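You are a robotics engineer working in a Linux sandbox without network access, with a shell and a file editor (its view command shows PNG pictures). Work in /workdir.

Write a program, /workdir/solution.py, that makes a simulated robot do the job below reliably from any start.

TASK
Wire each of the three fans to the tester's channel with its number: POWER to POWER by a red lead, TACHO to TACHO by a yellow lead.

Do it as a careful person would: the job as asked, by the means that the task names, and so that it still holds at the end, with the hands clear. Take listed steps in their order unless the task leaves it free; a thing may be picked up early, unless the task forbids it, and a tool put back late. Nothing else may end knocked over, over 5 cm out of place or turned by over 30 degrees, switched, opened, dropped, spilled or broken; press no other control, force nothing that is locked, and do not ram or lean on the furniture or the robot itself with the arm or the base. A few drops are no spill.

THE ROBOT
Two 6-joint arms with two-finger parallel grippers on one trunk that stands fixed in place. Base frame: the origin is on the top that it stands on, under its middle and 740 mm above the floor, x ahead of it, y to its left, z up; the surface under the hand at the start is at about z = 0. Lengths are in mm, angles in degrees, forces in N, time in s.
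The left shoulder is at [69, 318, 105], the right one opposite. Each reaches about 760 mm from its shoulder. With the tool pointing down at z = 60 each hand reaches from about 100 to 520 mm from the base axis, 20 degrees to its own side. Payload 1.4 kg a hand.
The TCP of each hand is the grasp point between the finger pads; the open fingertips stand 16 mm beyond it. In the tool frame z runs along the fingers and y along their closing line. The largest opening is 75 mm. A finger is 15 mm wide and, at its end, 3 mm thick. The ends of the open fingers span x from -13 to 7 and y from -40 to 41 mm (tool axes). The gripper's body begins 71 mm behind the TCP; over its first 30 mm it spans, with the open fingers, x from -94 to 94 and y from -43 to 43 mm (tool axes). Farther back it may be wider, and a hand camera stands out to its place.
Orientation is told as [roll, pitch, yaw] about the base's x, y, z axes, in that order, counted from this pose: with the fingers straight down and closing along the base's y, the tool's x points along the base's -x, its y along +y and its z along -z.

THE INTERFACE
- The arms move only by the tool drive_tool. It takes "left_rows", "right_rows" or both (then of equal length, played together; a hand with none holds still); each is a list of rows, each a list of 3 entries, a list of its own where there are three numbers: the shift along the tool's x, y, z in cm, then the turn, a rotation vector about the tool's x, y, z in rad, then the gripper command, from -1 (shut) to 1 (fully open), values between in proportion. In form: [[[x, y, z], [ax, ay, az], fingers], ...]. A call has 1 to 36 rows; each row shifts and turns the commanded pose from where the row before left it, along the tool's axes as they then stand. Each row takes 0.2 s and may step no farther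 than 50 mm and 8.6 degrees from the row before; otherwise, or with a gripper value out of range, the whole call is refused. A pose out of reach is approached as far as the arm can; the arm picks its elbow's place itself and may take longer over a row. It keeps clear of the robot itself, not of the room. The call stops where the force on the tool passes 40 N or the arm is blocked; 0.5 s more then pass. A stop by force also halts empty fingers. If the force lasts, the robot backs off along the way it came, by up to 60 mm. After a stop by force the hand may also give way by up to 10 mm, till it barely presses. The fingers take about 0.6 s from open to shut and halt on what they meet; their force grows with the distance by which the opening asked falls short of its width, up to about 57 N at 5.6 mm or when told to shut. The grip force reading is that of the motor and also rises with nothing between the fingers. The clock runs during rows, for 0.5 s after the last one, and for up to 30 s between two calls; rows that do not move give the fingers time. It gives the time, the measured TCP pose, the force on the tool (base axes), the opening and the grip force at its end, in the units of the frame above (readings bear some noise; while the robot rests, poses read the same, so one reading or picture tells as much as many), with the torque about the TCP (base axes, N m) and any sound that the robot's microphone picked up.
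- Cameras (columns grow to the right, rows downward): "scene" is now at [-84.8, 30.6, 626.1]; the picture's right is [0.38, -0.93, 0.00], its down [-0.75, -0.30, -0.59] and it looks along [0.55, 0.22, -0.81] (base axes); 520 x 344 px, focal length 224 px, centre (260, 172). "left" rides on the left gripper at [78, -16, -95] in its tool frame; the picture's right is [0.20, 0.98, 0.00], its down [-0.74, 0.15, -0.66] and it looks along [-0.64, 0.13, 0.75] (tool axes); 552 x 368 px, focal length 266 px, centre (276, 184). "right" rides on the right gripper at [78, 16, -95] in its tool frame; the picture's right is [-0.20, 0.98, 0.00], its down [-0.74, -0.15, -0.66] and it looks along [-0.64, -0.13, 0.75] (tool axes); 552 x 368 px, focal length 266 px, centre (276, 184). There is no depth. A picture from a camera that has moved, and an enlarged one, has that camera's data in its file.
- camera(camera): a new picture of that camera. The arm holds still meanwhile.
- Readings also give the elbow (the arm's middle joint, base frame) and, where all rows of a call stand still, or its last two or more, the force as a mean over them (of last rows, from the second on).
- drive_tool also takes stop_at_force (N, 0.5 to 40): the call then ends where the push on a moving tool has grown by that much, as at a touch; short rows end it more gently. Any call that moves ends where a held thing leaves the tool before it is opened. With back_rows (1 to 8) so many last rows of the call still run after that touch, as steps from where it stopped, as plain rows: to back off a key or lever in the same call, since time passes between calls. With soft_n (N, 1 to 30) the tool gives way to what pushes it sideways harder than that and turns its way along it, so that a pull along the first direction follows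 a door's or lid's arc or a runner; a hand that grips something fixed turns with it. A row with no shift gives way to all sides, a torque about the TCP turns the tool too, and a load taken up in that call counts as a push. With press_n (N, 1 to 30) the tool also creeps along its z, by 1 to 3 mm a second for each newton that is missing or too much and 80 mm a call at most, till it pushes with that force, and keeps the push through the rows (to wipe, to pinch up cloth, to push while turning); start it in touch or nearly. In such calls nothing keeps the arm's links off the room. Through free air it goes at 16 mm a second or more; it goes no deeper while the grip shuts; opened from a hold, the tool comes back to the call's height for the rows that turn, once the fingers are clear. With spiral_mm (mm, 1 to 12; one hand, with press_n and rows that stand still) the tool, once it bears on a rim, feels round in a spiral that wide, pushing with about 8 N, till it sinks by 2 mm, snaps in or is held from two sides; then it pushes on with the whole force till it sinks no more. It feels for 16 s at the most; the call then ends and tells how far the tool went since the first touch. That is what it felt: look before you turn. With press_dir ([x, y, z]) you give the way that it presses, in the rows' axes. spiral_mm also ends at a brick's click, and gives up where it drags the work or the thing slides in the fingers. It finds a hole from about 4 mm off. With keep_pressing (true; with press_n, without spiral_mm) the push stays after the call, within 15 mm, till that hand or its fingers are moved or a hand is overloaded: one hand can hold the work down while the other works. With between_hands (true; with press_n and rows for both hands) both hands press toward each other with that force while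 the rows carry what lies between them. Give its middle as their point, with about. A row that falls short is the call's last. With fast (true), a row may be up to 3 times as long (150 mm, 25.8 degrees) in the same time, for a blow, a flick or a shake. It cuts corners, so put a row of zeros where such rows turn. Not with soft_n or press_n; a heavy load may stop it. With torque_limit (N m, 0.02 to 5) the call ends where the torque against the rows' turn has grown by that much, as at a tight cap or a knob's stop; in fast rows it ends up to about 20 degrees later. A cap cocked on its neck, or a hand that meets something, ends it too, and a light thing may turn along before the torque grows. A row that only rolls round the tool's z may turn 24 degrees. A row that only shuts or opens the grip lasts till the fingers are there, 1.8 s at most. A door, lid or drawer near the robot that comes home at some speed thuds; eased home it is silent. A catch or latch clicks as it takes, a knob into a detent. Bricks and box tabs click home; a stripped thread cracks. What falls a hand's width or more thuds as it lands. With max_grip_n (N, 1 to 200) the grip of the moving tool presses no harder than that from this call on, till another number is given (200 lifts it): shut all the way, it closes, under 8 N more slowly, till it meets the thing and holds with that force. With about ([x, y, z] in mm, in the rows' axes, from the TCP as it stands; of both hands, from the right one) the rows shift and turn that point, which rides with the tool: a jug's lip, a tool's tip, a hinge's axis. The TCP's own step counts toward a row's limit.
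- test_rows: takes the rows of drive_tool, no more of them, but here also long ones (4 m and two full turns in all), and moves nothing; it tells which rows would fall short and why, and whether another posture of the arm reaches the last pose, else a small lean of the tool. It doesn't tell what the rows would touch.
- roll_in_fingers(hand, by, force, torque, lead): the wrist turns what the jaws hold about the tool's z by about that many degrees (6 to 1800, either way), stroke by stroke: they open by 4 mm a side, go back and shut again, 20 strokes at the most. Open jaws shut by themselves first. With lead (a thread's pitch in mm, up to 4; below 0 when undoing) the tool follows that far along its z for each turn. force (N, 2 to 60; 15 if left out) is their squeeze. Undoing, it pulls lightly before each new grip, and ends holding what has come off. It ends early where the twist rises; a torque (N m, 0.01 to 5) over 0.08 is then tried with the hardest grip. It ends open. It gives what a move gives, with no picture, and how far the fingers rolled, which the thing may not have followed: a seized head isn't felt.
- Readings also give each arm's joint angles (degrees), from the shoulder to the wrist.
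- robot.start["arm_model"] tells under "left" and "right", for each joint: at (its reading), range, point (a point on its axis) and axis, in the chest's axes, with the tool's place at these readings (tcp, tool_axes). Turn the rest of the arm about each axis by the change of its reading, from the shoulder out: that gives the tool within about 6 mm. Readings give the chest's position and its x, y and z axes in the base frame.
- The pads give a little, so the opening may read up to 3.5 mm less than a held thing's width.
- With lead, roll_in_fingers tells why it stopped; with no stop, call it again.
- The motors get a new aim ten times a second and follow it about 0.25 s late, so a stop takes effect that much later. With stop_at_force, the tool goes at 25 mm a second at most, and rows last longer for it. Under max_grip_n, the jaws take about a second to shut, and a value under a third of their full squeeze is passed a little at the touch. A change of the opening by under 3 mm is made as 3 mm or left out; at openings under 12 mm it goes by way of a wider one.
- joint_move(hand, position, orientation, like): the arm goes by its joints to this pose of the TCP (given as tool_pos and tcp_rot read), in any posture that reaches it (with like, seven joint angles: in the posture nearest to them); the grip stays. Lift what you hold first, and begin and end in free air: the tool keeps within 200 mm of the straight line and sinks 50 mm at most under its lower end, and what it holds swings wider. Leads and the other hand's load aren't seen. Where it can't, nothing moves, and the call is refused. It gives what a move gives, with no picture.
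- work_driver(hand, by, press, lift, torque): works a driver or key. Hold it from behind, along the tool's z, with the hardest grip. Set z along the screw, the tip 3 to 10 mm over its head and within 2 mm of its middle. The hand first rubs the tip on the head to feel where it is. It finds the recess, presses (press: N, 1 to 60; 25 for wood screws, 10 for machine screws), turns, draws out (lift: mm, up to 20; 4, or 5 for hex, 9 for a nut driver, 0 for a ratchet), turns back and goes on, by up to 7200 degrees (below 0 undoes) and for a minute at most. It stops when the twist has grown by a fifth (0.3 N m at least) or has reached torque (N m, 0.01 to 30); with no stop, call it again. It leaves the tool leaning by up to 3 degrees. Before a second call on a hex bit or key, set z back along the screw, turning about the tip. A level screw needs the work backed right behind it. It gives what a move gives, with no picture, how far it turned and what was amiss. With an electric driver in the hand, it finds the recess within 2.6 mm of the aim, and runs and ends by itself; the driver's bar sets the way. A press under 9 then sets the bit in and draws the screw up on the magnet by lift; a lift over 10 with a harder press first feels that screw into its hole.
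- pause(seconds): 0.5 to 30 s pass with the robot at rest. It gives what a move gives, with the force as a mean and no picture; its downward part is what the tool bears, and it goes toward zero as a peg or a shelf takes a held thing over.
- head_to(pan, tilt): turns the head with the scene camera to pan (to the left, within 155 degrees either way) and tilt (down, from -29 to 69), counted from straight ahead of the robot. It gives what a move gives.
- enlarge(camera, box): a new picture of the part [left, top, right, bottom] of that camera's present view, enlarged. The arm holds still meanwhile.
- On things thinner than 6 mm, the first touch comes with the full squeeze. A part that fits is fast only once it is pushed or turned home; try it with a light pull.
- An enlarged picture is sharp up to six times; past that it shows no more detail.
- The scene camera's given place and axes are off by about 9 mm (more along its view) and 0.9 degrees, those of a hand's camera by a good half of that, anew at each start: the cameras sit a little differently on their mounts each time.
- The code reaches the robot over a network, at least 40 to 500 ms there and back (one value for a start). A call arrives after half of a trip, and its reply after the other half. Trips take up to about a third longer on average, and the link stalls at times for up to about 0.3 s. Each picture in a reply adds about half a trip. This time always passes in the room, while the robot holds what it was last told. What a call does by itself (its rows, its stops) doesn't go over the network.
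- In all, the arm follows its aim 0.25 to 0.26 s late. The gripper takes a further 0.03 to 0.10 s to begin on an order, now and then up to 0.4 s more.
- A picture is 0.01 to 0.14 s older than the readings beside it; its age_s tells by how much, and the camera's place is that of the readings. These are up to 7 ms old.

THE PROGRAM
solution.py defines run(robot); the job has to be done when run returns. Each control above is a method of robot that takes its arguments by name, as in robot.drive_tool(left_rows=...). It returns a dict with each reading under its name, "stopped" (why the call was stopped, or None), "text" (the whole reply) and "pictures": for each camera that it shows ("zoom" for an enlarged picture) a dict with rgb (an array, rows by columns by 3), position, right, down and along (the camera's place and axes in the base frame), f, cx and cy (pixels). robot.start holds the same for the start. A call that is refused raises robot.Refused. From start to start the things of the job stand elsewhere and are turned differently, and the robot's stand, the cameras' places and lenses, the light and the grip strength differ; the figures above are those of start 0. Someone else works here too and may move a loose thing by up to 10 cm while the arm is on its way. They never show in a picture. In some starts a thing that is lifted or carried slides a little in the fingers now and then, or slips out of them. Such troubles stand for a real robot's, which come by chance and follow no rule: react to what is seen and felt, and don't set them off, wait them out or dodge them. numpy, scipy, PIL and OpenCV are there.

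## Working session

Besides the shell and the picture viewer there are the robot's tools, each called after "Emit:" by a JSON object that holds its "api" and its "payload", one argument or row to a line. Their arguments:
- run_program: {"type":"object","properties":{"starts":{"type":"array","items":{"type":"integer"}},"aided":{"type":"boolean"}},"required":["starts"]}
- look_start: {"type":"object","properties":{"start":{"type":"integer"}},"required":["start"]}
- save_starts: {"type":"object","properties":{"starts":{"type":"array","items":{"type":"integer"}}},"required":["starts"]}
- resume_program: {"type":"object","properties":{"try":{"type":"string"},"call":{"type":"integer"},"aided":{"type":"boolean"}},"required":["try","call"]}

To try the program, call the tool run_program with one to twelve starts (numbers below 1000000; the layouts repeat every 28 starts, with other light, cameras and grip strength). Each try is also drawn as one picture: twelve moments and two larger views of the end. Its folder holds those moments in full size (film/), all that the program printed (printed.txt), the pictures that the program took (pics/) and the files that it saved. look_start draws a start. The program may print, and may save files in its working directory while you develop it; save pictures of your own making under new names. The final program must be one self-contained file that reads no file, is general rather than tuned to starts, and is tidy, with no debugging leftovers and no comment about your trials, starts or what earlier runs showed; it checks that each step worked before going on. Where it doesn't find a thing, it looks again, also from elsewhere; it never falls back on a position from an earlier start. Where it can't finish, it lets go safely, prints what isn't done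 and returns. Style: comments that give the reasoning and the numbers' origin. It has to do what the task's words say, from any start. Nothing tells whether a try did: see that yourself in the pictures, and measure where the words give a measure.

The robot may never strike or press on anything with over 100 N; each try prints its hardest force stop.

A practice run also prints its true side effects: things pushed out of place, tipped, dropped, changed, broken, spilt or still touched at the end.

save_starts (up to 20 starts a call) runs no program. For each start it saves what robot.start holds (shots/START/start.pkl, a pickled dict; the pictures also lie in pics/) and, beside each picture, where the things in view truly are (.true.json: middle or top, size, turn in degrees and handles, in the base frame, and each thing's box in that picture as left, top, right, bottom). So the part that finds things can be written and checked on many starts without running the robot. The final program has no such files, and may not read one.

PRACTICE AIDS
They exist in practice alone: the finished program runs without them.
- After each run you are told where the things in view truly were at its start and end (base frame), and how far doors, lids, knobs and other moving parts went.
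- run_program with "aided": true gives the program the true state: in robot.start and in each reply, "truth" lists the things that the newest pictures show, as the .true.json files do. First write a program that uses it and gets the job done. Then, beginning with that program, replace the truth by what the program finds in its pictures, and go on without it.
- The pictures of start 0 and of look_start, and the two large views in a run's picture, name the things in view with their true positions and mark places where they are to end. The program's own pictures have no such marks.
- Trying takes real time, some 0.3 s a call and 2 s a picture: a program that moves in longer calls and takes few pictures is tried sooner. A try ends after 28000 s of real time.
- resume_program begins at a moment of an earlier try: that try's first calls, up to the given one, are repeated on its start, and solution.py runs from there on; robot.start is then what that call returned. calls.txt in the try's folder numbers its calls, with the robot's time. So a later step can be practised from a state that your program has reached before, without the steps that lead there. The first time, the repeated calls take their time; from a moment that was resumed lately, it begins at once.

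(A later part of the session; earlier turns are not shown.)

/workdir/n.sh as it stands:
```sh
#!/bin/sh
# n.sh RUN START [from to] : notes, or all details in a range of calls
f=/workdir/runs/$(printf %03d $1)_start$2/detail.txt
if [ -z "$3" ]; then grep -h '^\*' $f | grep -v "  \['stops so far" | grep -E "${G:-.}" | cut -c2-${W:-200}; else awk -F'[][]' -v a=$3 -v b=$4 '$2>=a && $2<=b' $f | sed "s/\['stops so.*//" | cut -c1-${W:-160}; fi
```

Emit:
{"api": "run_program", "payload": {
  "starts": [74,28,29,30,31,34,35,38,39,41,43,47]
}}

```text
start 74: the program ran to its end; ended at 1238 s after 678 calls; force stops 0; side effects: none; picture: runs/039_start74/film.png
truly, at the start (base frame, mm): red test lead middle [206.0, 446.0, 3.0]; red plug middle [150.0, 360.0, 7.0], turned -99.0 degrees; red plug middle [195.0, 344.0, 7.0], turned -99.0 degrees; red test lead middle [409.0, -151.0, 3.0]; red plug middle [360.0, -60.0, 7.0], turned -71.0 degrees; red plug middle [407.0, -48.0, 7.0], turned -58.0 degrees; red test lead middle [544.0, 545.0, 3.0]; red plug middle [538.0, 441.0, 7.0], turned -69.0 degrees; yellow test lead middle [213.0, -142.0, 3.0]; yellow plug middle [257.0, -46.0, 7.0], turned -126.0 degrees; yellow plug middle [294.0, -76.0, 7.0], turned -133.0 degrees; yellow test lead middle [405.0, 521.0, 3.0]; yellow plug middle [328.0, 449.0, 7.0], turned -119.0 degrees; yellow plug middle [368.0, 422.0, 7.0], turned -134.0 degrees; yellow test lead middle [537.0, -162.0, 3.0]; yellow plug middle [531.0, -57.0, 7.0], turned -98.0 degrees
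truly, at the end (base frame, mm): red test lead middle [367.0, 245.0, 71.0]; red plug middle [416.0, 221.0, 60.0], turned -180.0 degrees; red plug middle [276.0, 221.0, 60.0], turned -1.0 degrees; red test lead middle [376.0, 90.0, 80.0]; red plug middle [418.0, 86.0, 60.0], turned -1.0 degrees; red plug middle [276.0, 121.0, 60.0], turned -92.0 degrees; red test lead middle [369.0, 355.0, 65.0]; red plug middle [418.0, 356.0, 60.0], turned 161.0 degrees; red plug middle [276.0, 321.0, 60.0], turned -110.0 degrees; yellow test lead middle [360.0, 152.0, 139.0]; yellow plug middle [417.0, 169.0, 57.0], turned -1.0 degrees; yellow plug middle [277.0, 169.0, 57.0], turned 180.0 degrees; yellow test lead middle [362.0, 298.0, 99.0]; yellow plug middle [418.0, 304.0, 57.0], turned -158.0 degrees; yellow plug middle [277.0, 269.0, 57.0], turned -90.0 degrees; yellow test lead middle [346.0, 62.0, 86.0]
All twelve plugs have snapped home.
seated 12 troubles 0 cpu 46

start 28: the program ran to its end; ended at 1373 s after 694 calls; force stops 0; side effects: none; picture: runs/039_start28/film.png
truly, at the start (base frame, mm): red test lead middle [261.0, 489.0, 3.0]; red plug middle [183.0, 420.0, 7.0], turned -115.0 degrees; red plug middle [223.0, 393.0, 7.0], turned -114.0 degrees; red test lead middle [355.0, -164.0, 3.0]; red plug middle [345.0, -62.0, 7.0], turned -94.0 degrees; red plug middle [393.0, -68.0, 7.0], turned -81.0 degrees; red test lead middle [441.0, 520.0, 4.0]; red plug middle [475.0, 422.0, 7.0], turned -154.0 degrees; red plug middle [517.0, 450.0, 7.0], turned -96.0 degrees; yellow test lead middle [178.0, -107.0, 3.0]; yellow plug middle [184.0, -2.0, 7.0], turned -105.0 degrees; yellow plug middle [230.0, -16.0, 7.0], turned -113.0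 degrees; yellow test lead middle [424.0, 562.0, 4.0]; yellow plug middle [364.0, 476.0, 7.0], turned -108.0 degrees; yellow plug middle [412.0, 455.0, 7.0], turned -38.0 degrees; yellow test lead middle [468.0, -138.0, 3.0]
truly, at the end (base frame, mm): red test lead middle [370.0, 252.0, 78.0]; red plug middle [416.0, 221.0, 60.0], turned -180.0 degrees; red plug middle [277.0, 221.0, 59.0], turned -1.0 degrees; red test lead middle [378.0, 96.0, 81.0]; red plug middle [416.0, 87.0, 60.0], turned -1.0 degrees; red plug middle [276.0, 121.0, 60.0], turned -91.0 degrees; red test lead middle [367.0, 360.0, 100.0]; red plug middle [417.0, 356.0, 59.0], turned -9.0 degrees; red plug middle [277.0, 321.0, 60.0], turned -20.0 degrees; yellow test lead middle [371.0, 133.0, 115.0]; yellow plug middle [417.0, 169.0, 57.0], turned -2.0 degrees; yellow plug middle [277.0, 169.0, 57.0], turned 179.0 degrees; yellow test lead middle [375.0, 313.0, 77.0]; yellow plug middle [417.0, 304.0, 57.0], turned -171.0 degrees; yellow plug middle [277.0, 269.0, 57.0], turned -10.0 degrees; yellow test lead middle [358.0, 45.0, 72.0]
All twelve plugs have snapped home.
seated 12 troubles 0 cpu 56

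start 29: the program ran to its end; ended at 966 s after 545 calls; force stops 0; side effects: none; picture: runs/039_start29/film.png
truly, at the start (base frame, mm): red test lead middle [283.0, 603.0, 3.0]; red plug middle [263.0, 501.0, 7.0], turned -77.0 degrees; red plug middle [311.0, 503.0, 7.0], turned -77.0 degrees; red test lead middle [428.0, -173.0, 3.0]; red plug middle [371.0, -88.0, 7.0], turned -71.0 degrees; red plug middle [416.0, -71.0, 7.0], turned -31.0 degrees; red test lead middle [523.0, 589.0, 3.0]; red plug middle [498.0, 488.0, 7.0], turned -80.0 degrees; red plug middle [546.0, 488.0, 7.0], turned -80.0 degrees; yellow test lead middle [205.0, -162.0, 3.0]; yellow plug middle [202.0, -57.0, 7.0], turned -100.0 degrees; yellow plug middle [249.0, -67.0, 7.0], turned -107.0 degrees; yellow test lead middle [404.0, 528.0, 3.0]; yellow plug middle [376.0, 426.0, 7.0], turned -87.0 degrees; yellow plug middle [424.0, 424.0, 7.0], turned 88.0 degrees; yellow test lead middle [486.0, -129.0, 3.0]
truly, at the end (base frame, mm): red test lead middle [357.0, 237.0, 142.0]; red plug middle [417.0, 221.0, 60.0], turned -180.0 degrees; red plug middle [278.0, 221.0, 60.0], turned 0.0 degrees; red test lead middle [350.0, 91.0, 136.0]; red plug middle [417.0, 86.0, 60.0], turned -11.0 degrees; red plug middle [277.0, 121.0, 60.0], turned -91.0 degrees; red test lead middle [378.0, 345.0, 77.0]; red plug middle [418.0, 356.0, 59.0], turned 160.0 degrees; red plug middle [277.0, 321.0, 59.0], turned -119.0 degrees; yellow test lead middle [357.0, 152.0, 142.0]; yellow plug middle [417.0, 169.0, 57.0], turned -2.0 degrees; yellow plug middle [277.0, 169.0, 57.0], turned 179.0 degrees; yellow test lead middle [366.0, 298.0, 106.0]; yellow plug middle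 [417.0, 304.0, 57.0], turned -169.0 degrees; yellow plug middle [277.0, 269.0, 57.0], turned -90.0 degrees; yellow test lead middle [224.0, -80.0, 2.0]
yellow lead 3: no clear way for the arm
yellow lead 3: no clear way for the arm
yellow lead 3: no clear way for the arm
yellow lead 3: no clear way for the arm
yellow lead 3: no clear way for the arm
yellow lead 3: no clear way for the arm
yellow lead 3: no clear way for the arm
no clear way for the arm
no clear way for the arm
no clear way for the arm
no clear way for the arm
no clear way for the arm
no clear way for the arm
no clear way for the arm
no clear way for the arm
no clear way for the arm
no clear way for the arm
no clear way for the arm
no clear way for the arm
no clear way for the arm
no clear way for the arm
Not done: TACHO of fan 3, TACHO of channel 3
Couldn't be inspected: POWER of fan 2, POWER of channel 2, TACHO of fan 1, TACHO of channel 1, POWER of fan 1, POWER of channel 1, TACHO of fan 2, TACHO of channel 2, POWER of fan 3, POWER of channel 3
seated 10 troubles 21 cpu 50

start 30: the program ran to its end; ended at 1376 s after 711 calls; force stops 0; side effects: none; picture: runs/039_start30/film.png
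truly, at the start (base frame, mm): red test lead middle [278.0, 516.0, 3.0]; red plug middle [242.0, 419.0, 7.0], turned -87.0 degrees; red plug middle [290.0, 413.0, 7.0], turned -86.0 degrees; red test lead middle [418.0, -211.0, 3.0]; red plug middle [376.0, -117.0, 7.0], turned -75.0 degrees; red plug middle [424.0, -108.0, 7.0], turned -62.0 degrees; red test lead middle [491.0, 561.0, 3.0]; yellow test lead middle [235.0, -179.0, 3.0]; yellow plug middle [201.0, -79.0, 7.0], turned -82.0 degrees; yellow plug middle [248.0, -74.0, 7.0], turned -90.0 degrees; yellow test lead middle [327.0, 603.0, 3.0]; yellow plug middle [340.0, 498.0, 7.0], turned -64.0 degrees; yellow plug middle [385.0, 514.0, 7.0], turned -79.0 degrees; yellow test lead middle [597.0, -138.0, 3.0]; yellow plug middle [552.0, -46.0, 7.0], turned -71.0 degrees; yellow plug middle [598.0, -31.0, 7.0], turned 92.0 degrees
truly, at the end (base frame, mm): red test lead middle [369.0, 263.0, 104.0]; red plug middle [417.0, 221.0, 60.0], turned -179.0 degrees; red plug middle [277.0, 221.0, 59.0], turned 0.0 degrees; red test lead middle [372.0, 78.0, 74.0]; red plug middle [417.0, 86.0, 60.0], turned -1.0 degrees; red plug middle [278.0, 121.0, 59.0], turned 179.0 degrees; red test lead middle [380.0, 346.0, 80.0]; red plug middle [417.0, 356.0, 60.0], turned -180.0 degrees; red plug middle [276.0, 321.0, 59.0], turned -109.0 degrees; yellow test lead middle [353.0, 163.0, 144.0]; yellow plug middle [417.0, 169.0, 57.0], turned -2.0 degrees; yellow plug middle [277.0, 169.0, 57.0], turned 180.0 degrees; yellow test lead middle [371.0, 309.0, 73.0]; yellow plug middle [417.0, 304.0, 57.0], turned 120.0 degrees; yellow plug middle [277.0, 269.0, 57.0], turned 1.0 degrees; yellow test lead middle [352.0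, 7.0, 71.0]
All twelve plugs have snapped home.
seated 12 troubles 0 cpu 49

start 31: the program ran to its end; ended at 1380 s after 727 calls; force stops 0; side effects: none; picture: runs/039_start31/film.png
truly, at the start (base frame, mm): red test lead middle [216.0, 22.0, 3.0]; red plug middle [198.0, -80.0, 7.0], turned -76.0 degrees; red plug middle [246.0, -77.0, 7.0], turned -76.0 degrees; red test lead middle [371.0, -676.0, 3.0]; red plug middle [373.0, -573.0, 7.0], turned -101.0 degrees; red plug middle [420.0, -585.0, 7.0], turned -88.0 degrees; red test lead middle [587.0, -13.0, 3.0]; red plug middle [621.0, -111.0, 7.0], turned -73.0 degrees; yellow test lead middle [237.0, -688.0, 3.0]; yellow plug middle [225.0, -584.0, 7.0], turned -95.0 degrees; yellow plug middle [273.0, -590.0, 7.0], turned -103.0 degrees; yellow test lead middle [377.0, -16.0, 3.0]; yellow plug middle [301.0, -89.0, 7.0], turned -117.0 degrees; yellow plug middle [341.0, -115.0, 7.0], turned -133.0 degrees; yellow test lead middle [505.0, -668.0, 3.0]; yellow plug middle [463.0, -571.0, 7.0], turned -78.0 degrees
truly, at the end (base frame, mm): red test lead middle [360.0, -238.0, 97.0]; red plug middle [417.0, -279.0, 59.0], turned -180.0 degrees; red plug middle [277.0, -279.0, 59.0], turned -9.0 degrees; red test lead middle [371.0, -414.0, 76.0]; red plug middle [418.0, -414.0, 60.0], turned 0.0 degrees; red plug middle [277.0, -379.0, 59.0], turned -80.0 degrees; red test lead middle [353.0, -172.0, 69.0]; red plug middle [416.0, -144.0, 60.0], turned 1.0 degrees; red plug middle [277.0, -179.0, 59.0], turned 172.0 degrees; yellow test lead middle [373.0, -367.0, 114.0]; yellow plug middle [417.0, -331.0, 57.0], turned -1.0 degrees; yellow plug middle [277.0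, -331.0, 57.0], turned 179.0 degrees; yellow test lead middle [374.0, -195.0, 77.0]; yellow plug middle [417.0, -196.0, 57.0], turned -169.0 degrees; yellow plug middle [277.0, -231.0, 57.0], turned -99.0 degrees; yellow test lead middle [381.0, -459.0, 80.0]
the arm was stopped on its way
red lead 1: the red plug isn't where it was seen
red lead 1: the red plug isn't where it was seen
All twelve plugs have snapped home.
seated 12 troubles 3 cpu 61

start 34: the program ran to its end; ended at 1294 s after 683 calls; force stops 0; side effects: none; picture: runs/039_start34/film.png
truly, at the start (base frame, mm): red test lead middle [208.0, 9.0, 3.0]; red plug middle [192.0, -93.0, 7.0], turned -75.0 degrees; red plug middle [240.0, -89.0, 7.0], turned -75.0 degrees; red test lead middle [437.0, -706.0, 3.0]; red plug middle [377.0, -622.0, 7.0], turned -64.0 degrees; red plug middle [421.0, -604.0, 7.0], turned -51.0 degrees; red test lead middle [593.0, 35.0, 3.0]; red plug middle [527.0, -45.0, 7.0], turned -106.0 degrees; red plug middle [570.0, -66.0, 7.0], turned -105.0 degrees; yellow test lead middle [195.0, -705.0, 3.0]; yellow plug middle [181.0, -600.0, 7.0], turned -94.0 degrees; yellow plug middle [229.0, -605.0, 7.0], turned -101.0 degrees; yellow test lead middle [381.0, 85.0, 3.0]; yellow plug middle [377.0, -21.0, 7.0], turned -74.0 degrees; yellow plug middle [424.0, -12.0, 7.0], turned -89.0 degrees; yellow test lead middle [579.0, -625.0, 3.0]
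truly, at the end (base frame, mm): red test lead middle [371.0, -244.0, 98.0]; red plug middle [417.0, -279.0, 60.0], turned -179.0 degrees; red test lead middle [380.0, -404.0, 80.0]; red plug middle [418.0, -414.0, 59.0], turned -1.0 degrees; red test lead middle [359.0, -144.0, 82.0]; red plug middle [276.0, -179.0, 60.0], turned -9.0 degrees; red plug middle [418.0, -144.0, 60.0], turned 161.0 degrees; yellow test lead middle [371.0, -369.0, 114.0]; yellow plug middle [417.0, -331.0, 57.0], turned -1.0 degrees; yellow test lead middle [379.0, -206.0, 80.0]; yellow plug middle [417.0, -196.0, 57.0], turned -178.0 degrees; yellow plug middle [277.0, -231.0, 57.0], turned -99.0 degrees; yellow test lead middle [375.0, -473.0, 74.0]; yellow plug middle [417.0, -466.0, 57.0], turned 180.0 degrees
All twelve plugs have snapped home.
seated 12 troubles 0 cpu 53

start 35: the program ran to its end; ended at 1226 s after 672 calls; force stops 0; side effects: none; picture: runs/039_start35/film.png
truly, at the start (base frame, mm): red test lead middle [190.0, 28.0, 3.0]; red plug middle [198.0, -75.0, 7.0], turned -62.0 degrees; red plug middle [244.0, -60.0, 7.0], turned -61.0 degrees; red test lead middle [310.0, -655.0, 3.0]; red plug middle [237.0, -583.0, 7.0], turned -53.0 degrees; red plug middle [277.0, -557.0, 7.0], turned -41.0 degrees; red test lead middle [507.0, 30.0, 3.0]; red plug middle [454.0, -59.0, 7.0], turned -97.0 degrees; red plug middle [500.0, -73.0, 7.0], turned -96.0 degrees; yellow test lead middle [137.0, -541.0, 3.0]; yellow plug middle [200.0, -457.0, 7.0], turned -119.0 degrees; yellow test lead middle [357.0, 47.0, 3.0]; yellow plug middle [329.0, -54.0, 7.0], turned -87.0 degrees; yellow plug middle [377.0, -56.0, 7.0], turned -102.0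 degrees; yellow test lead middle [430.0, -683.0, 3.0]; yellow plug middle [440.0, -578.0, 7.0], turned -107.0 degrees
truly, at the end (base frame, mm): red test lead middle [365.0, -255.0, 68.0]; red plug middle [417.0, -279.0, 59.0], turned 180.0 degrees; red test lead middle [379.0, -407.0, 80.0]; red plug middle [418.0, -414.0, 60.0], turned -11.0 degrees; red test lead middle [375.0, -151.0, 82.0]; red plug middle [418.0, -144.0, 60.0], turned 162.0 degrees; red plug middle [276.0, -179.0, 60.0], turned -89.0 degrees; yellow test lead middle [364.0, -369.0, 84.0]; yellow plug middle [417.0, -331.0, 57.0], turned -1.0 degrees; yellow test lead middle [364.0, -209.0, 124.0]; yellow plug middle [417.0, -196.0, 57.0], turned -157.0 degrees; yellow test lead middle [378.0, -455.0, 80.0]; yellow plug middle [417.0, -466.0, 57.0], turned -4.0 degrees
All twelve plugs have snapped home.
seated 12 troubles 0 cpu 45

start 38: the program ran to its end; ended at 2804 s after 1280 calls; force stops 0; side effects: none; picture: runs/039_start38/film.png
truly, at the start (base frame, mm): red test lead middle [131.0, 462.0, 3.0]; red plug middle [164.0, 364.0, 7.0], turned -48.0 degrees; red plug middle [205.0, 390.0, 7.0], turned -47.0 degrees; red test lead middle [360.0, -193.0, 3.0]; red plug middle [351.0, -91.0, 7.0], turned -94.0 degrees; red plug middle [398.0, -97.0, 7.0], turned -81.0 degrees; red test lead middle [563.0, 542.0, 3.0]; red plug middle [526.0, 445.0, 7.0], turned -88.0 degrees; yellow test lead middle [293.0, -156.0, 3.0]; yellow plug middle [253.0, -59.0, 7.0], turned -79.0 degrees; yellow plug middle [300.0, -51.0, 7.0], turned -86.0 degrees; yellow test lead middle [317.0, 572.0, 3.0]; yellow plug middle [355.0, 473.0, 7.0], turned -50.0 degrees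; yellow plug middle [395.0, 500.0, 7.0], turned -65.0 degrees; yellow test lead middle [490.0, -140.0, 3.0]; yellow plug middle [509.0, -37.0, 7.0], turned -111.0 degrees
truly, at the end (base frame, mm): red test lead middle [380.0, 412.0, 28.0]; red plug middle [358.0, 437.0, 8.0], turned 72.0 degrees; red plug middle [320.0, 497.0, 9.0], turned -122.0 degrees; red test lead middle [249.0, -12.0, 34.0]; red plug middle [249.0, -93.0, 10.0], turned 124.0 degrees; red plug middle [252.0, -36.0, 7.0], turned -127.0 degrees; red test lead middle [563.0, 542.0, 3.0]; red plug middle [526.0, 445.0, 7.0], turned -88.0 degrees; red plug middle [573.0, 439.0, 7.0], turned -87.0 degrees; yellow test lead middle [268.0, -52.0, 28.0]; yellow plug middle [221.0, -117.0, 10.0], turned 81.0 degrees; yellow plug middle [275.0, -64.0, 19.0], turned -129.0 degrees; yellow test lead middle [212.0, 543.0, 18.0]; yellow plug middle [252.0, 493.0, 8.0], turned -24.0 degrees; yellow plug middle [287.0, 482.0, 7.0], turned 25.0 degrees; yellow test lead middle [330.0, -41.0, 19.0]
red lead 2: lost sight of the red plug in the fingers
red lead 2: the red plug isn't where it was seen
red lead 2: missed the red cord
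red lead 2: the red plug isn't where it was seen
red lead 2: lost sight of the red plug in the fingers
red lead 2: missed the red cord
red lead 2: the red plug isn't where it was seen
yellow lead 1: lost sight of the yellow plug in the fingers
yellow lead 1: missed the yellow plug
yellow lead 1: missed the yellow cord
yellow lead 1: missed the yellow plug
yellow lead 1: lost sight of the yellow plug in the fingers
yellow lead 1: missed the yellow cord
yellow lead 1: lost sight of the yellow plug in the fingers
red lead 1: no way to grip the red plug
red lead 1: missed the red plug
red lead 1: the red cord isn't where it was expected
red lead 1: lost sight of the red plug in the fingers
red lead 1: the red plug isn't where it was seen
red lead 1: missed the red plug
red lead 1: lost sight of the red plug in the fingers
yellow lead 2: lost sight of the yellow plug in the fingers
yellow lead 2: lost sight of the yellow plug in the fingers
yellow lead 2: lost sight of the yellow plug in the fingers
yellow lead 2: the yellow plug isn't where it was seen
yellow lead 2: no way to grip the yellow plug
yellow lead 2: missed the yellow plug
yellow lead 2: lost sight of the yellow plug in the fingers
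red lead 3: lost sight of the red plug in the fingers
red lead 3: lost sight of the red plug in the fingers
red lead 3: the arm was stopped
red lead 3: missed the red plug
red lead 3: lost sight of the red plug in the fingers
red lead 3: the arm was stopped
red lead 3: the red plug isn't where it was seen
yellow lead 3: the yellow plug isn't where it was seen
yellow lead 3: the yellow plug isn't where it was seen
yellow lead 3: lost sight of the yellow plug in the fingers
yellow lead 3: missed the yellow plug
yellow lead 3: no way to grip the yellow plug
yellow lead 3: missed the yellow plug
yellow lead 3: missed the yellow plug
TIME
seated 0 troubles 42 cpu 146

start 39: the program ran to its end; ended at 1202 s after 655 calls; force stops 0; side effects: none; picture: runs/039_start39/film.png
truly, at the start (base frame, mm): red test lead middle [251.0, 535.0, 3.0]; red plug middle [179.0, 461.0, 7.0], turned -110.0 degrees; red plug middle [221.0, 437.0, 7.0], turned -109.0 degrees; red test lead middle [394.0, -171.0, 3.0]; red plug middle [361.0, -73.0, 7.0], turned -81.0 degrees; red plug middle [409.0, -69.0, 7.0], turned -68.0 degrees; red test lead middle [471.0, 562.0, 3.0]; red plug middle [436.0, 465.0, 7.0], turned -86.0 degrees; red plug middle [484.0, 460.0, 7.0], turned -85.0 degrees; yellow test lead middle [169.0, -101.0, 3.0]; yellow plug middle [205.0, -2.0, 7.0], turned -122.0 degrees; yellow plug middle [245.0, -29.0, 7.0], turned -129.0 degrees; yellow test lead middle [337.0, 521.0, 3.0]; yellow plug middle [291.0, 426.0, 7.0], turned -97.0 degrees; yellow plug middle [337.0, 415.0, 7.0], turned -112.0 degrees; yellow test lead middle [474.0, -139.0, 3.0]
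truly, at the end (base frame, mm): red test lead middle [368.0, 243.0, 70.0]; red plug middle [417.0, 221.0, 60.0], turned 180.0 degrees; red plug middle [276.0, 221.0, 59.0], turned -1.0 degrees; red test lead middle [374.0, 85.0, 96.0]; red plug middle [418.0, 86.0, 60.0], turned -2.0 degrees; red plug middle [278.0, 121.0, 60.0], turned -92.0 degrees; red test lead middle [382.0, 344.0, 80.0]; red plug middle [418.0, 356.0, 60.0], turned -179.0 degrees; red plug middle [277.0, 321.0, 59.0], turned -120.0 degrees; yellow test lead middle [365.0, 142.0, 126.0]; yellow plug middle [417.0, 169.0, 57.0], turned -2.0 degrees; yellow plug middle [277.0, 169.0, 57.0], turned 179.0 degrees; yellow test lead middle [380.0, 297.0, 79.0]; yellow plug middle [417.0, 304.0, 57.0], turned 180.0 degrees; yellow plug middle [277.0, 269.0, 57.0], turned -81.0 degrees; yellow test lead middle [374.0, 36.0, 84.0]
All twelve plugs have snapped home.
seated 12 troubles 0 cpu 45

start 41: the program ran to its end; ended at 1674 s after 871 calls; force stops 0; side effects: none; picture: runs/039_start41/film.png
truly, at the start (base frame, mm): red test lead middle [301.0, 586.0, 3.0]; red test lead middle [315.0, -133.0, 3.0]; red plug middle [336.0, -32.0, 7.0], turned -111.0 degrees; red plug middle [379.0, -52.0, 7.0], turned -98.0 degrees; red test lead middle [494.0, 563.0, 3.0]; red plug middle [494.0, 460.0, 7.0], turned -66.0 degrees; red plug middle [541.0, 472.0, 7.0], turned -65.0 degrees; yellow test lead middle [212.0, -104.0, 3.0]; yellow plug middle [165.0, -10.0, 7.0], turned -75.0 degrees; yellow plug middle [212.0, 1.0, 7.0], turned -83.0 degrees; yellow test lead middle [392.0, 536.0, 3.0]; yellow plug middle [377.0, 431.0, 7.0], turned -80.0 degrees; yellow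 plug middle [424.0, 435.0, 7.0], turned -95.0 degrees; yellow test lead middle [520.0, -117.0, 3.0]; yellow plug middle [562.0, -21.0, 7.0], turned -125.0 degrees; yellow plug middle [600.0, -49.0, 7.0], turned -132.0 degrees
truly, at the end (base frame, mm): red test lead middle [376.0, 257.0, 111.0]; red plug middle [417.0, 221.0, 60.0], turned -180.0 degrees; red plug middle [278.0, 221.0, 60.0], turned 1.0 degrees; red test lead middle [365.0, 82.0, 74.0]; red plug middle [417.0, 87.0, 60.0], turned 0.0 degrees; red plug middle [277.0, 121.0, 60.0], turned -91.0 degrees; red test lead middle [374.0, 356.0, 69.0]; red plug middle [418.0, 356.0, 60.0], turned 171.0 degrees; red plug middle [276.0, 321.0, 60.0], turned -109.0 degrees; yellow test lead middle [373.0, 130.0, 104.0]; yellow plug middle [417.0, 169.0, 57.0], turned -1.0 degrees; yellow plug middle [277.0, 169.0, 57.0], turned 179.0 degrees; yellow test lead middle [366.0, 309.0, 73.0]; yellow plug middle [417.0, 304.0, 57.0], turned -178.0 degrees; yellow plug middle [277.0, 269.0, 57.0], turned -90.0 degrees; yellow test lead middle [357.0, 32.0, 72.0]
yellow lead 3: missed the yellow plug
yellow lead 3: missed the yellow plug
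yellow lead 3: missed the yellow cord
All twelve plugs have snapped home.
seated 12 troubles 3 cpu 72

start 43: the program ran to its end; ended at 1495 s after 716 calls; force stops 0; side effects: none; picture: runs/039_start43/film.png
truly, at the start (base frame, mm): red test lead middle [100.0, -53.0, 3.0]; red plug middle [107.0, -156.0, 7.0], turned -62.0 degrees; red plug middle [153.0, -141.0, 7.0], turned -62.0 degrees; red test lead middle [554.0, -413.0, 3.0]; red plug middle [485.0, -336.0, 7.0], turned -58.0 degrees; red plug middle [527.0, -313.0, 7.0], turned -45.0 degrees; red test lead middle [238.0, 197.0, 3.0]; red plug middle [316.0, 130.0, 7.0], turned -17.0 degrees; red plug middle [338.0, 173.0, 7.0], turned -16.0 degrees; yellow test lead middle [549.0, -527.0, 3.0]; yellow plug middle [453.0, -483.0, 7.0], turned -36.0 degrees; yellow plug middle [482.0, -445.0, 7.0], turned -44.0 degrees; yellow test lead middle [101.0, 75.0, 3.0]; yellow plug middle [150.0, -19.0, 7.0], turned -44.0 degrees; yellow plug middle [186.0, 12.0, 7.0], turned -59.0 degrees; yellow test lead middle [644.0, -383.0, 3.0]
truly, at the end (base frame, mm): red test lead middle [369.0, -114.0, 95.0]; red plug middle [323.0, -213.0, 60.0], turned -135.0 degrees; red plug middle [422.0, -115.0, 60.0], turned -136.0 degrees; red test lead middle [481.0, -248.0, 72.0]; red plug middle [516.0, -210.0, 60.0], turned 55.0 degrees; red plug middle [393.0, -285.0, 60.0], turned -45.0 degrees; red test lead middle [291.0, -77.0, 76.0]; red plug middle [326.0, -19.0, 60.0], turned -144.0 degrees; red plug middle [251.0, -143.0, 60.0], turned -135.0 degrees; yellow test lead middle [436.0, -207.0, 135.0]; yellow plug middle [458.0, -151.0, 57.0], turned 44.0 degrees; yellow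 plug middle [359.0, -250.0, 57.0], turned -135.0 degrees; yellow test lead middle [314.0, -87.0, 70.0]; yellow plug middle [289.0, -180.0, 57.0], turned 126.0 degrees; yellow plug middle [363.0, -56.0, 57.0], turned -132.0 degrees; yellow test lead middle [483.0, -259.0, 94.0]
yellow lead 3: missed the yellow cord
All twelve plugs have snapped home.
seated 12 troubles 1 cpu 52

start 47: the program ran to its end; ended at 1301 s after 648 calls; force stops 0; side effects: none; picture: runs/039_start47/film.png
truly, at the start (base frame, mm): red test lead middle [140.0, 81.0, 4.0]; red plug middle [138.0, -22.0, 7.0], turned -24.0 degrees; red plug middle [184.0, -12.0, 7.0], turned 74.0 degrees; red test lead middle [627.0, -415.0, 3.0]; red plug middle [544.0, -353.0, 7.0], turned -46.0 degrees; red plug middle [581.0, -322.0, 7.0], turned -33.0 degrees; red test lead middle [228.0, 217.0, 3.0]; red plug middle [272.0, 123.0, 7.0], turned -41.0 degrees; red plug middle [310.0, 153.0, 7.0], turned -41.0 degrees; yellow test lead middle [456.0, -520.0, 3.0]; yellow plug middle [384.0, -443.0, 7.0], turned -58.0 degrees; yellow plug middle [426.0, -419.0, 7.0], turned -66.0 degrees; yellow test lead middle [155.0, 103.0, 5.0]; yellow plug middle [220.0, 18.0, 7.0], turned -39.0 degrees; yellow plug middle [248.0, 57.0, 7.0], turned -101.0 degrees; yellow test lead middle [721.0, -346.0, 3.0]
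truly, at the end (base frame, mm): red test lead middle [358.0, -132.0, 132.0]; red plug middle [421.0, -115.0, 60.0], turned -134.0 degrees; red plug middle [322.0, -213.0, 59.0], turned 45.0 degrees; red test lead middle [482.0, -230.0, 80.0]; red plug middle [516.0, -210.0, 60.0], turned 55.0 degrees; red plug middle [393.0, -285.0, 60.0], turned -46.0 degrees; red test lead middle [308.0, -49.0, 81.0]; red plug middle [327.0, -19.0, 60.0], turned -144.0 degrees; red plug middle [251.0, -143.0, 60.0], turned -45.0 degrees; yellow test lead middle [453.0, -210.0, 105.0]; yellow plug middle [458.0, -151.0, 57.0], turned 43.0 degrees; yellow plug middle [359.0, -250.0, 57.0], turned -135.0 degrees; yellow test lead middle [322.0, -98.0, 101.0]; yellow plug middle [363.0, -56.0, 57.0], turned -132.0 degrees; yellow plug middle [289.0, -179.0, 57.0], turned -55.0 degrees; yellow test lead middle [533.0, -302.0, 83.0]
All twelve plugs have snapped home.
seated 12 troubles 0 cpu 46
```

```bash
cd /workdir; W=220 ./n.sh 39 38 0 110
```

```text
[3] drive l t2.5  F[0.1, 0.4, -0.8] w75.0   
[4] drive r t4.6  F[0.0, -0.8, -0.4] w75.0   
[5] drive r t8.0 [ -86. -488.  195.] yaw 0 tilt 19 F[1.3, 0.4, 1.3] w75.0   
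[6] drive r t10.9 [-110. -559.  193.] yaw -33 tilt 19 F[-0.3, -1.8, -1.0] w75.0   
[7] drive l t15.0 [-157.  227.  194.] yaw 62 tilt 19 F[-0.7, 1.0, 0.7] w75.0   
[8] drive l t16.7 [-174.  235.  194.] yaw 70 tilt 19 F[1.8, 0.9, 1.7] w75.0   
[10] drive l t18.4 [-174.  235.  194.] yaw 70 tilt 19 F[0.7, 0.0, 1.4] w75.0   
[11] drive l t20.9 [-231.  241.  194.] yaw 95 tilt 19 F[0.5, 0.2, -0.1] w75.0   
[13] drive l t24.9 [-128.  204.  193.] yaw 46 tilt 19 F[-0.1, 0.7, -1.0] w75.0   
[15] drive l t29.8 [-285.  224.  194.] yaw 121 tilt 19 F[1.4, 0.8, -0.4] w75.0   
[17] drive l t31.6 [-285.  224.  194.] yaw 121 tilt 19 F[1.0, 0.2, 0.5] w75.0   
[18] drive l t37.5 [-97. 158. 193.] yaw 21 tilt 19 F[0.6, 0.5, -0.2] w75.0   
[20] drive l t41.1 [ 24.  45. 186.] yaw -14 tilt 10 F[-1.2, 0.8, -1.4] w75.0   
[21] orient True
[22] drive l t47.7 [ 72. 176. 208.] yaw -99 tilt -41 F[1.1, -0.1, 0.2] w75.0   
[23] orient True
[24] drive l t56.3 [ 41. 207.  99.] yaw 65 tilt -12 F[-3.3, -4.9, -1.6] w75.0   
[25] drive l t61.4 [ 73. 289. 131.] yaw 122 tilt -40 F[-0.2, -1.8, -1.2] w75.0   
[26] orient True
*[26] survey 2 [r(296,244,7)@-98q100, r(-113,169,7)@-55q100, r(249,251,7)@-97q100, r(-73,194,7)@-56q81, y(77,281,7)@-55q100, y(116,307,9)@-55q100]
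[27] drive l t65.4 [-84. 209.  61.] yaw 124 tilt -28 F[1.0, 1.3, -0.2] w40.0   
[28] relocate r(-74,190,13)@-57q100
*[28] grasp r(-74,190,13)@-57q100 yaw 122 tilt/lean [-27.  -1.]
[29] drive l t67.9 [-83. 200.  44.] yaw 122 tilt -27 F[-0.9, 2.1, 0.7] w40.0   
[30] relocate r(-74,188,13)@-57q100
[31] drive l t69.7 [-79. 193.  38.] yaw 122 tilt -27 F[0.5, 2.4, 0.7] w30.0   
[32] drive l t71.0 [-78. 195.  36.] yaw 122 tilt -27 F[-0.5, -0.2, 0.8] w30.0   
[33] drive l t73.0 [-78. 194.  15.] yaw 122 tilt -27 F[-0.5, -0.2, 1.2] w30.0   
[33] descended [-0.2  0.3  3.3 -0.2  0.1 -0.1]
[34] drive l t75.1 [-77. 192.  14.] yaw 122 tilt -27 F[-0.5, -1.6, -0.9] w13.7 {'max_grip_n': 20}  
[35] drive l t76.8 [-77. 193.  27.] yaw 122 tilt -27 F[-0.5, -0.3, -1.4] w13.7   
[36] drive l t78.7 [-77. 192.  57.] yaw 122 tilt -27 F[0.9, -0.8, -0.7] w13.7   
[37] hold [ 36.    0.7 -40.2] 138 0.22
*[37] draw out to [ 15. 243.   7.] 120 80
[38] drive l t87.0 [-90. 257. 325.] yaw 65 tilt 54 F[2.4, 0.1, -3.7] w13.7   
[39] drive l t90.3 [-109.  241.  367.] yaw 52 tilt 64 F[-0.9, 0.4, -1.2] w13.7   
[40] drive l t92.6 [-52. 259. 369.] yaw 43 tilt 55 F[-1.3, 1.1, -0.9] w13.7   
[41] drive l t97.7 [-45. 245. 219.] yaw 40 tilt 45 F[-0.3, 0.2, 0.2] w13.7   
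[42] hold [25.   0.4 -2.2] 53 0.33
[43] drive l t102.8 [ 45. 141.  89.] yaw 0 tilt 27 F[-0.5, 0.3, 0.9] w13.7   
[44] orient True
[45] drive l t105.8 [ 45. 139.  55.] yaw -0 tilt 28 F[0.7, 0.6, 1.7] w13.7   
[46] drive l t107.2 [ 46. 139.  54.] yaw -0 tilt 28 F[0.0, 0.5, -1.0] w13.8 {'max_grip_n': 2}  
[47] drive l t109.7 [ 44. 141.  61.] yaw -0 tilt 27 F[-0.9, 1.1, -1.8] w13.8   
[48] drive l t112.0 [ 41. 141.  61.] yaw -0 tilt 26 F[3.0, 0.1, -0.4] w13.9   
[49] drive l t114.1 [ 40. 141.  61.] yaw -0 tilt 25 F[4.4, -0.8, 0.9] w13.9   
[50] drive l t116.0 [ 38. 141.  60.] yaw -0 tilt 25 F[3.5, -0.1, 3.6] w13.9   
[51] drive l t118.3 [ 40. 140.  57.] yaw 0 tilt 15 F[3.8, -0.2, 10.3] w13.9   
[52] drive l t121.0 [ 41. 140.  52.] yaw 1 tilt -0 F[8.2, -0.4, 18.0] w13.8   
[53] drive l t122.3 [ 41. 139.  51.] yaw 1 tilt -0 F[7.4, 0.2, 17.2] w13.0 {'max_grip_n': 60}  
[54] drive l t128.2 [ 61. 139.  95.] yaw -0 tilt 19 F[-0.1, -1.0, -0.4] w13.0   
[55] hold [20.5  0.4  0.5] 44 0.36
[56] drive l t130.6 [ 47. 140. 114.] yaw -0 tilt 20 F[-0.2, -0.3, -1.6] w13.0   
[57] hold [20.6  0.3 -9.4] 134 0.4
[58] drive l t132.9 [ 32. 140. 134.] yaw -0 tilt 20 F[0.5, -0.5, -1.5] w13.0   
[59] hold [ 6.3 -0.  12.7] -31 0.51
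[60] drive l t135.3 [ 18. 139. 154.] yaw -0 tilt 20 F[0.4, 0.1, -1.8] w13.0   
*[60] TROUBLE lost sight of the red plug in the fingers
*[60] EXC 
[62] drive l t136.4 [ 18. 139. 154.] yaw 0 tilt 20 F[1.0, -0.6, -0.6] w13.3 {'max_grip_n': 30}  
[63] drive l t138.3 [ 16. 139. 183.] yaw 0 tilt 20 F[-1.4, -0.6, -2.3] w13.3   
*[63] lay r(-10,275,7)@150q0 pitch 25 cost 9
[64] drive l t144.5 [ -9. 272.  80.] yaw -30 tilt -27 F[-0.1, -0.5, 1.0] w13.3   
*[65] lay r(-40,275,7)@165q0 pitch 25 cost 18
[66] drive l t147.2 [-38. 276.  80.] yaw -15 tilt -28 F[0.2, -0.3, -0.2] w13.3   
[68] drive l t150.4 [-40. 274.  36.] yaw -15 tilt -28 F[-0.2, -0.4, 0.8] w13.3   
[69] drive l t151.5 [-41. 274.  35.] yaw -15 tilt -28 F[-1.2, 0.1, 0.8] w30.3   
[70] drive l t153.9 [-41. 273.  81.] yaw -15 tilt -29 F[-0.5, -0.1, -1.0] w30.3   
[71] drive l t154.8 [-41. 273.  81.] yaw -15 tilt -29 F[0.6, 0.4, -0.9] w30.3   
[72] drive l t160.0 [ 42. 176. 130.] yaw -93 tilt -42 F[1.4, -0.6, 0.9] w75.0   
[73] orient True
[74] doubt 1.35 r(-30,272,25)@98/s-0r29q83
[75] doubt 0.2 r(227,226,58)@-143/s-36r28q77
[76] drive l t166.1 [ 76. 203. 192.] yaw -89 tilt -9 F[-0.2, -1.8, -0.8] w75.0   
[77] orient True
*[77] survey 2 [r(-30,272,25)@98/s-0r29q83, y(74,278,8)@-55q96, y(113,304,7)@-57q100, r(295,244,7)@-97q100, r(248,250,7)@-98q100]
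[78] drive l t170.0 [-44. 261.  77.] yaw -67 tilt -3 F[1.5, 1.1, 1.0] w40.0   
[79] relocate r(-29,267,4)@97q57
[80] drive l t173.3 [-28. 259.  57.] yaw -71 tilt -10 F[-6.0, -0.9, -1.5] w40.0   
[81] relocate r(-39,270,24)@98/s-2r33q73
[82] drive l t176.9 [-55. 252.  74.] yaw -71 tilt -18 F[0.5, -1.4, 0.5] w40.0   
[83] relocate r(-40,268,27)@109/s-15r40q49
[83] relocate r(-39,270,25)@133/s-37r-41q44
*[83] TROUBLE the red plug isn't where it was seen
*[83] EXC 
[85] drive l t179.9 [-56. 252. 101.] yaw -71 tilt -18 F[0.0, 0.1, -0.8] w40.0   
[86] drive l t181.0 [-56. 252. 102.] yaw -71 tilt -18 F[-0.5, -0.7, -1.2] w30.0   
[87] drive l t184.5 [-17. 182. 209.] yaw -106 tilt -37 F[-0.5, 0.7, -1.4] w74.5   
[88] orient True
[89] doubt 1.48 r(-30,273,28)@98/s-1r33q81
[90] doubt 0.8 r(-44,289,9)@170q81
[91] drive l t194.3 [  8. 147. 185.] yaw 64 tilt 11 F[-1.8, -1.8, -3.3] w74.5   
[92] drive l t199.0 [ 63. 174. 221.] yaw 112 tilt -13 F[-0.4, -0.8, 1.4] w74.5   
[93] orient True
*[93] survey 2 [r(-30,273,28)@98/s-1r33q81, r(246,252,7)@-99q100, r(293,246,6)@-98q100, r(-33,281,7)@96q74, y(115,308,8)@-55q100, y(77,282,7)@-55q98]
*[93] tow left [4, 999]
[94] drive l t203.9 [-22. 220.  49.] yaw 98 tilt -20 F[0.3, -0.4, 0.0] w39.6   
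[96] drive l t206.2 [-21. 232.  29.] yaw 98 tilt -20 F[-0.7, -1.5, -0.8] w29.7   
[98] drive l t207.8 [-20. 233.  25.] yaw 98 tilt -20 F[-1.0, -2.4, 0.2] w29.7   
[100] drive l t209.9 [-19. 235.   8.] yaw 98 tilt -20 F[0.3, 0.5, 1.1] w29.7   
[101] drive l t211.2 [-20. 234.   7.] yaw 98 tilt -20 F[-0.4, 0.9, 0.3] w29.7   
[102] drive l t213.1 [-21. 234.   7.] yaw 98 tilt -20 F[4.5, 3.6, -0.8] w0.0 {'max_grip_n': 30}  
[103] drive l t215.3 [-21. 232.  50.] yaw 98 tilt -20 F[1.1, -0.3, -1.6] w0.0   
*[103] cord [-20. 227.   2.] yaw 98 tilt/lean [-20.   0.] 0.0
*[103] TROUBLE missed the red cord
*[103] EXC 
[105] drive l t217.5 [-21. 231.  76.] yaw 98 tilt -20 F[-0.2, 0.0, -0.9] w0.0   
[106] drive l t218.5 [-21. 232.  78.] yaw 98 tilt -20 F[-0.3, -0.6, -1.1] w30.0   
[107] drive l t226.7 [  8. 197. 119.] yaw -75 tilt -38 F[1.3, -0.5, 0.3] w75.0   
[108] drive l t229.6 [ 25. 184. 129.] yaw -93 tilt -41 F[0.7, -0.8, 0.1] w75.0   
[109] orient True
[110] doubt 1.29 r(-18,273,16)@85/s-3r42q74
```

```bash
cd /workdir; W=220 ./n.sh 39 29 520 546 | grep -v EXC | head -50; cat ls.py
```

```text
[521] drive r t923.5 [ 181. -286.   29.] yaw -79 tilt -20 F[1.3, 0.6, 1.9] w30.0   
[523] drive r t925.5 [ 182. -287.   15.] yaw -79 tilt -20 F[0.4, 0.8, 3.1] w30.1   
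[524] drive r t926.9 [ 182. -286.   15.] yaw -79 tilt -21 F[1.2, -0.5, 4.7] w30.0   
[525] drive r t929.2 [ 178. -286.   14.] yaw -79 tilt -21 F[-1.5, -1.5, 4.3] w2.9 {'max_grip_n': 30}  
[526] drive r t931.4 [ 179. -286.   41.] yaw -80 tilt -21 F[-1.2, 1.0, -0.6] w2.9   
*[526] cord [ 180. -281.    2.] yaw -79 tilt/lean [-20.   0.] 2.9
*[526] draw out to [ -52. -322.    7.] -140 17
[527] drive r t939.2 [ 155. -289.  296.] yaw -0 tilt 39 F[4.4, 1.6, 4.0] w2.9   
[528] drive r t943.3 [ 134. -306.  366.] yaw 26 tilt 54 F[0.3, -0.6, -2.3] w2.9   
[529] drive r t949.5 [-130. -397.  369.] yaw 44 tilt 65 F[-0.2, 0.1, 1.1] w2.8   
*[529] TROUBLE no clear way for the arm
[531] drive r t950.8 [-131. -396.  369.] yaw 44 tilt 64 F[-0.9, 0.4, 0.1] w2.8 {'max_grip_n': 30}  
*[532] drive r t952.7 [-131. -396.  369.] yaw 44 tilt 65 F[0.0, 0.8, -0.9] w29.8   ['heard=thud, thud']
*[532] TROUBLE no clear way for the arm
[534] drive r t954.3 [-131. -396.  369.] yaw 44 tilt 65 F[-0.1, -0.2, -0.1] w29.8   
*[534] TROUBLE no clear way for the arm
[536] drive r t955.9 [-131. -396.  369.] yaw 44 tilt 65 F[0.8, -0.3, -0.4] w29.8   
*[536] TROUBLE no clear way for the arm
[538] drive r t957.5 [-131. -396.  369.] yaw 44 tilt 65 F[0.1, 0.7, -1.2] w29.8   
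*[538] TROUBLE no clear way for the arm
[540] drive r t959.1 [-131. -396.  369.] yaw 44 tilt 65 F[-0.2, -0.5, -0.2] w29.8   
*[540] TROUBLE no clear way for the arm
[542] drive r t960.6 [-132. -397.  369.] yaw 43 tilt 64 F[0.9, 0.8, -1.3] w29.8   
*[542] TROUBLE no clear way for the arm
[544] drive r t962.1 [-131. -396.  369.] yaw 44 tilt 65 F[0.5, 0.3, 0.1] w29.8   
*[544] TROUBLE outside no clear way for the arm
*[544] TROUBLE outside no clear way for the arm
*[544] TROUBLE outside no clear way for the arm
*[544] TROUBLE outside no clear way for the arm
*[544] TROUBLE outside no clear way for the arm
*[544] TROUBLE outside no clear way for the arm
*[544] TROUBLE outside no clear way for the arm
*[544] TROUBLE outside no clear way for the arm
*[544] TROUBLE outside no clear way for the arm
*[544] TROUBLE outside no clear way for the arm
*[544] TROUBLE outside no clear way for the arm
*[544] TROUBLE outside no clear way for the arm
*[544] TROUBLE outside no clear way for the arm
*[544] TROUBLE outside no clear way for the arm
# ls.py RUN  START:call,call,a-b[ START:...]  cols scale ; call "s" = all scene snapshots, "e" = last snapshot
import os; os.path.exists('/workdir/view/a.png') and os.remove('/workdir/view/a.png')
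exec(open('/workdir/dev/lib.py').read())
n=int(sys.argv[1]); ims=[]; cols=int(sys.argv[-2]); sc=float(sys.argv[-1])
for spec in sys.argv[2:-2]:
    ss,calls=spec.split(':')
    for s in ([ss] if ss else sorted(int(d.split('start')[1]) for d in glob.glob(f'/workdir/runs/{n:03d}_start*'))):
        L=log(n,s)
        for c in calls.split(','):
            if c=='s': P=[p for p in L if p['cam']=='scene']
            elif c=='e': P=[p for p in L if p['cam']=='scene'][-1:]
            elif '-' in c: a,b=map(int,c.split('-')); P=[p for p in L if a<=p['n']<=b]
            else: P=[p for p in L if p['n']>=int(c)][:1]
            ims+=[tile(p['rgb'],f"s{s} [{p['n']}]",sc) for p in P]
sheet(ims,cols); print(len(ims))
```

```bash
cd /workdir; python3 ls.py 39 38:9,12,14,16,19,37 3 0.9
```

```text
6
```

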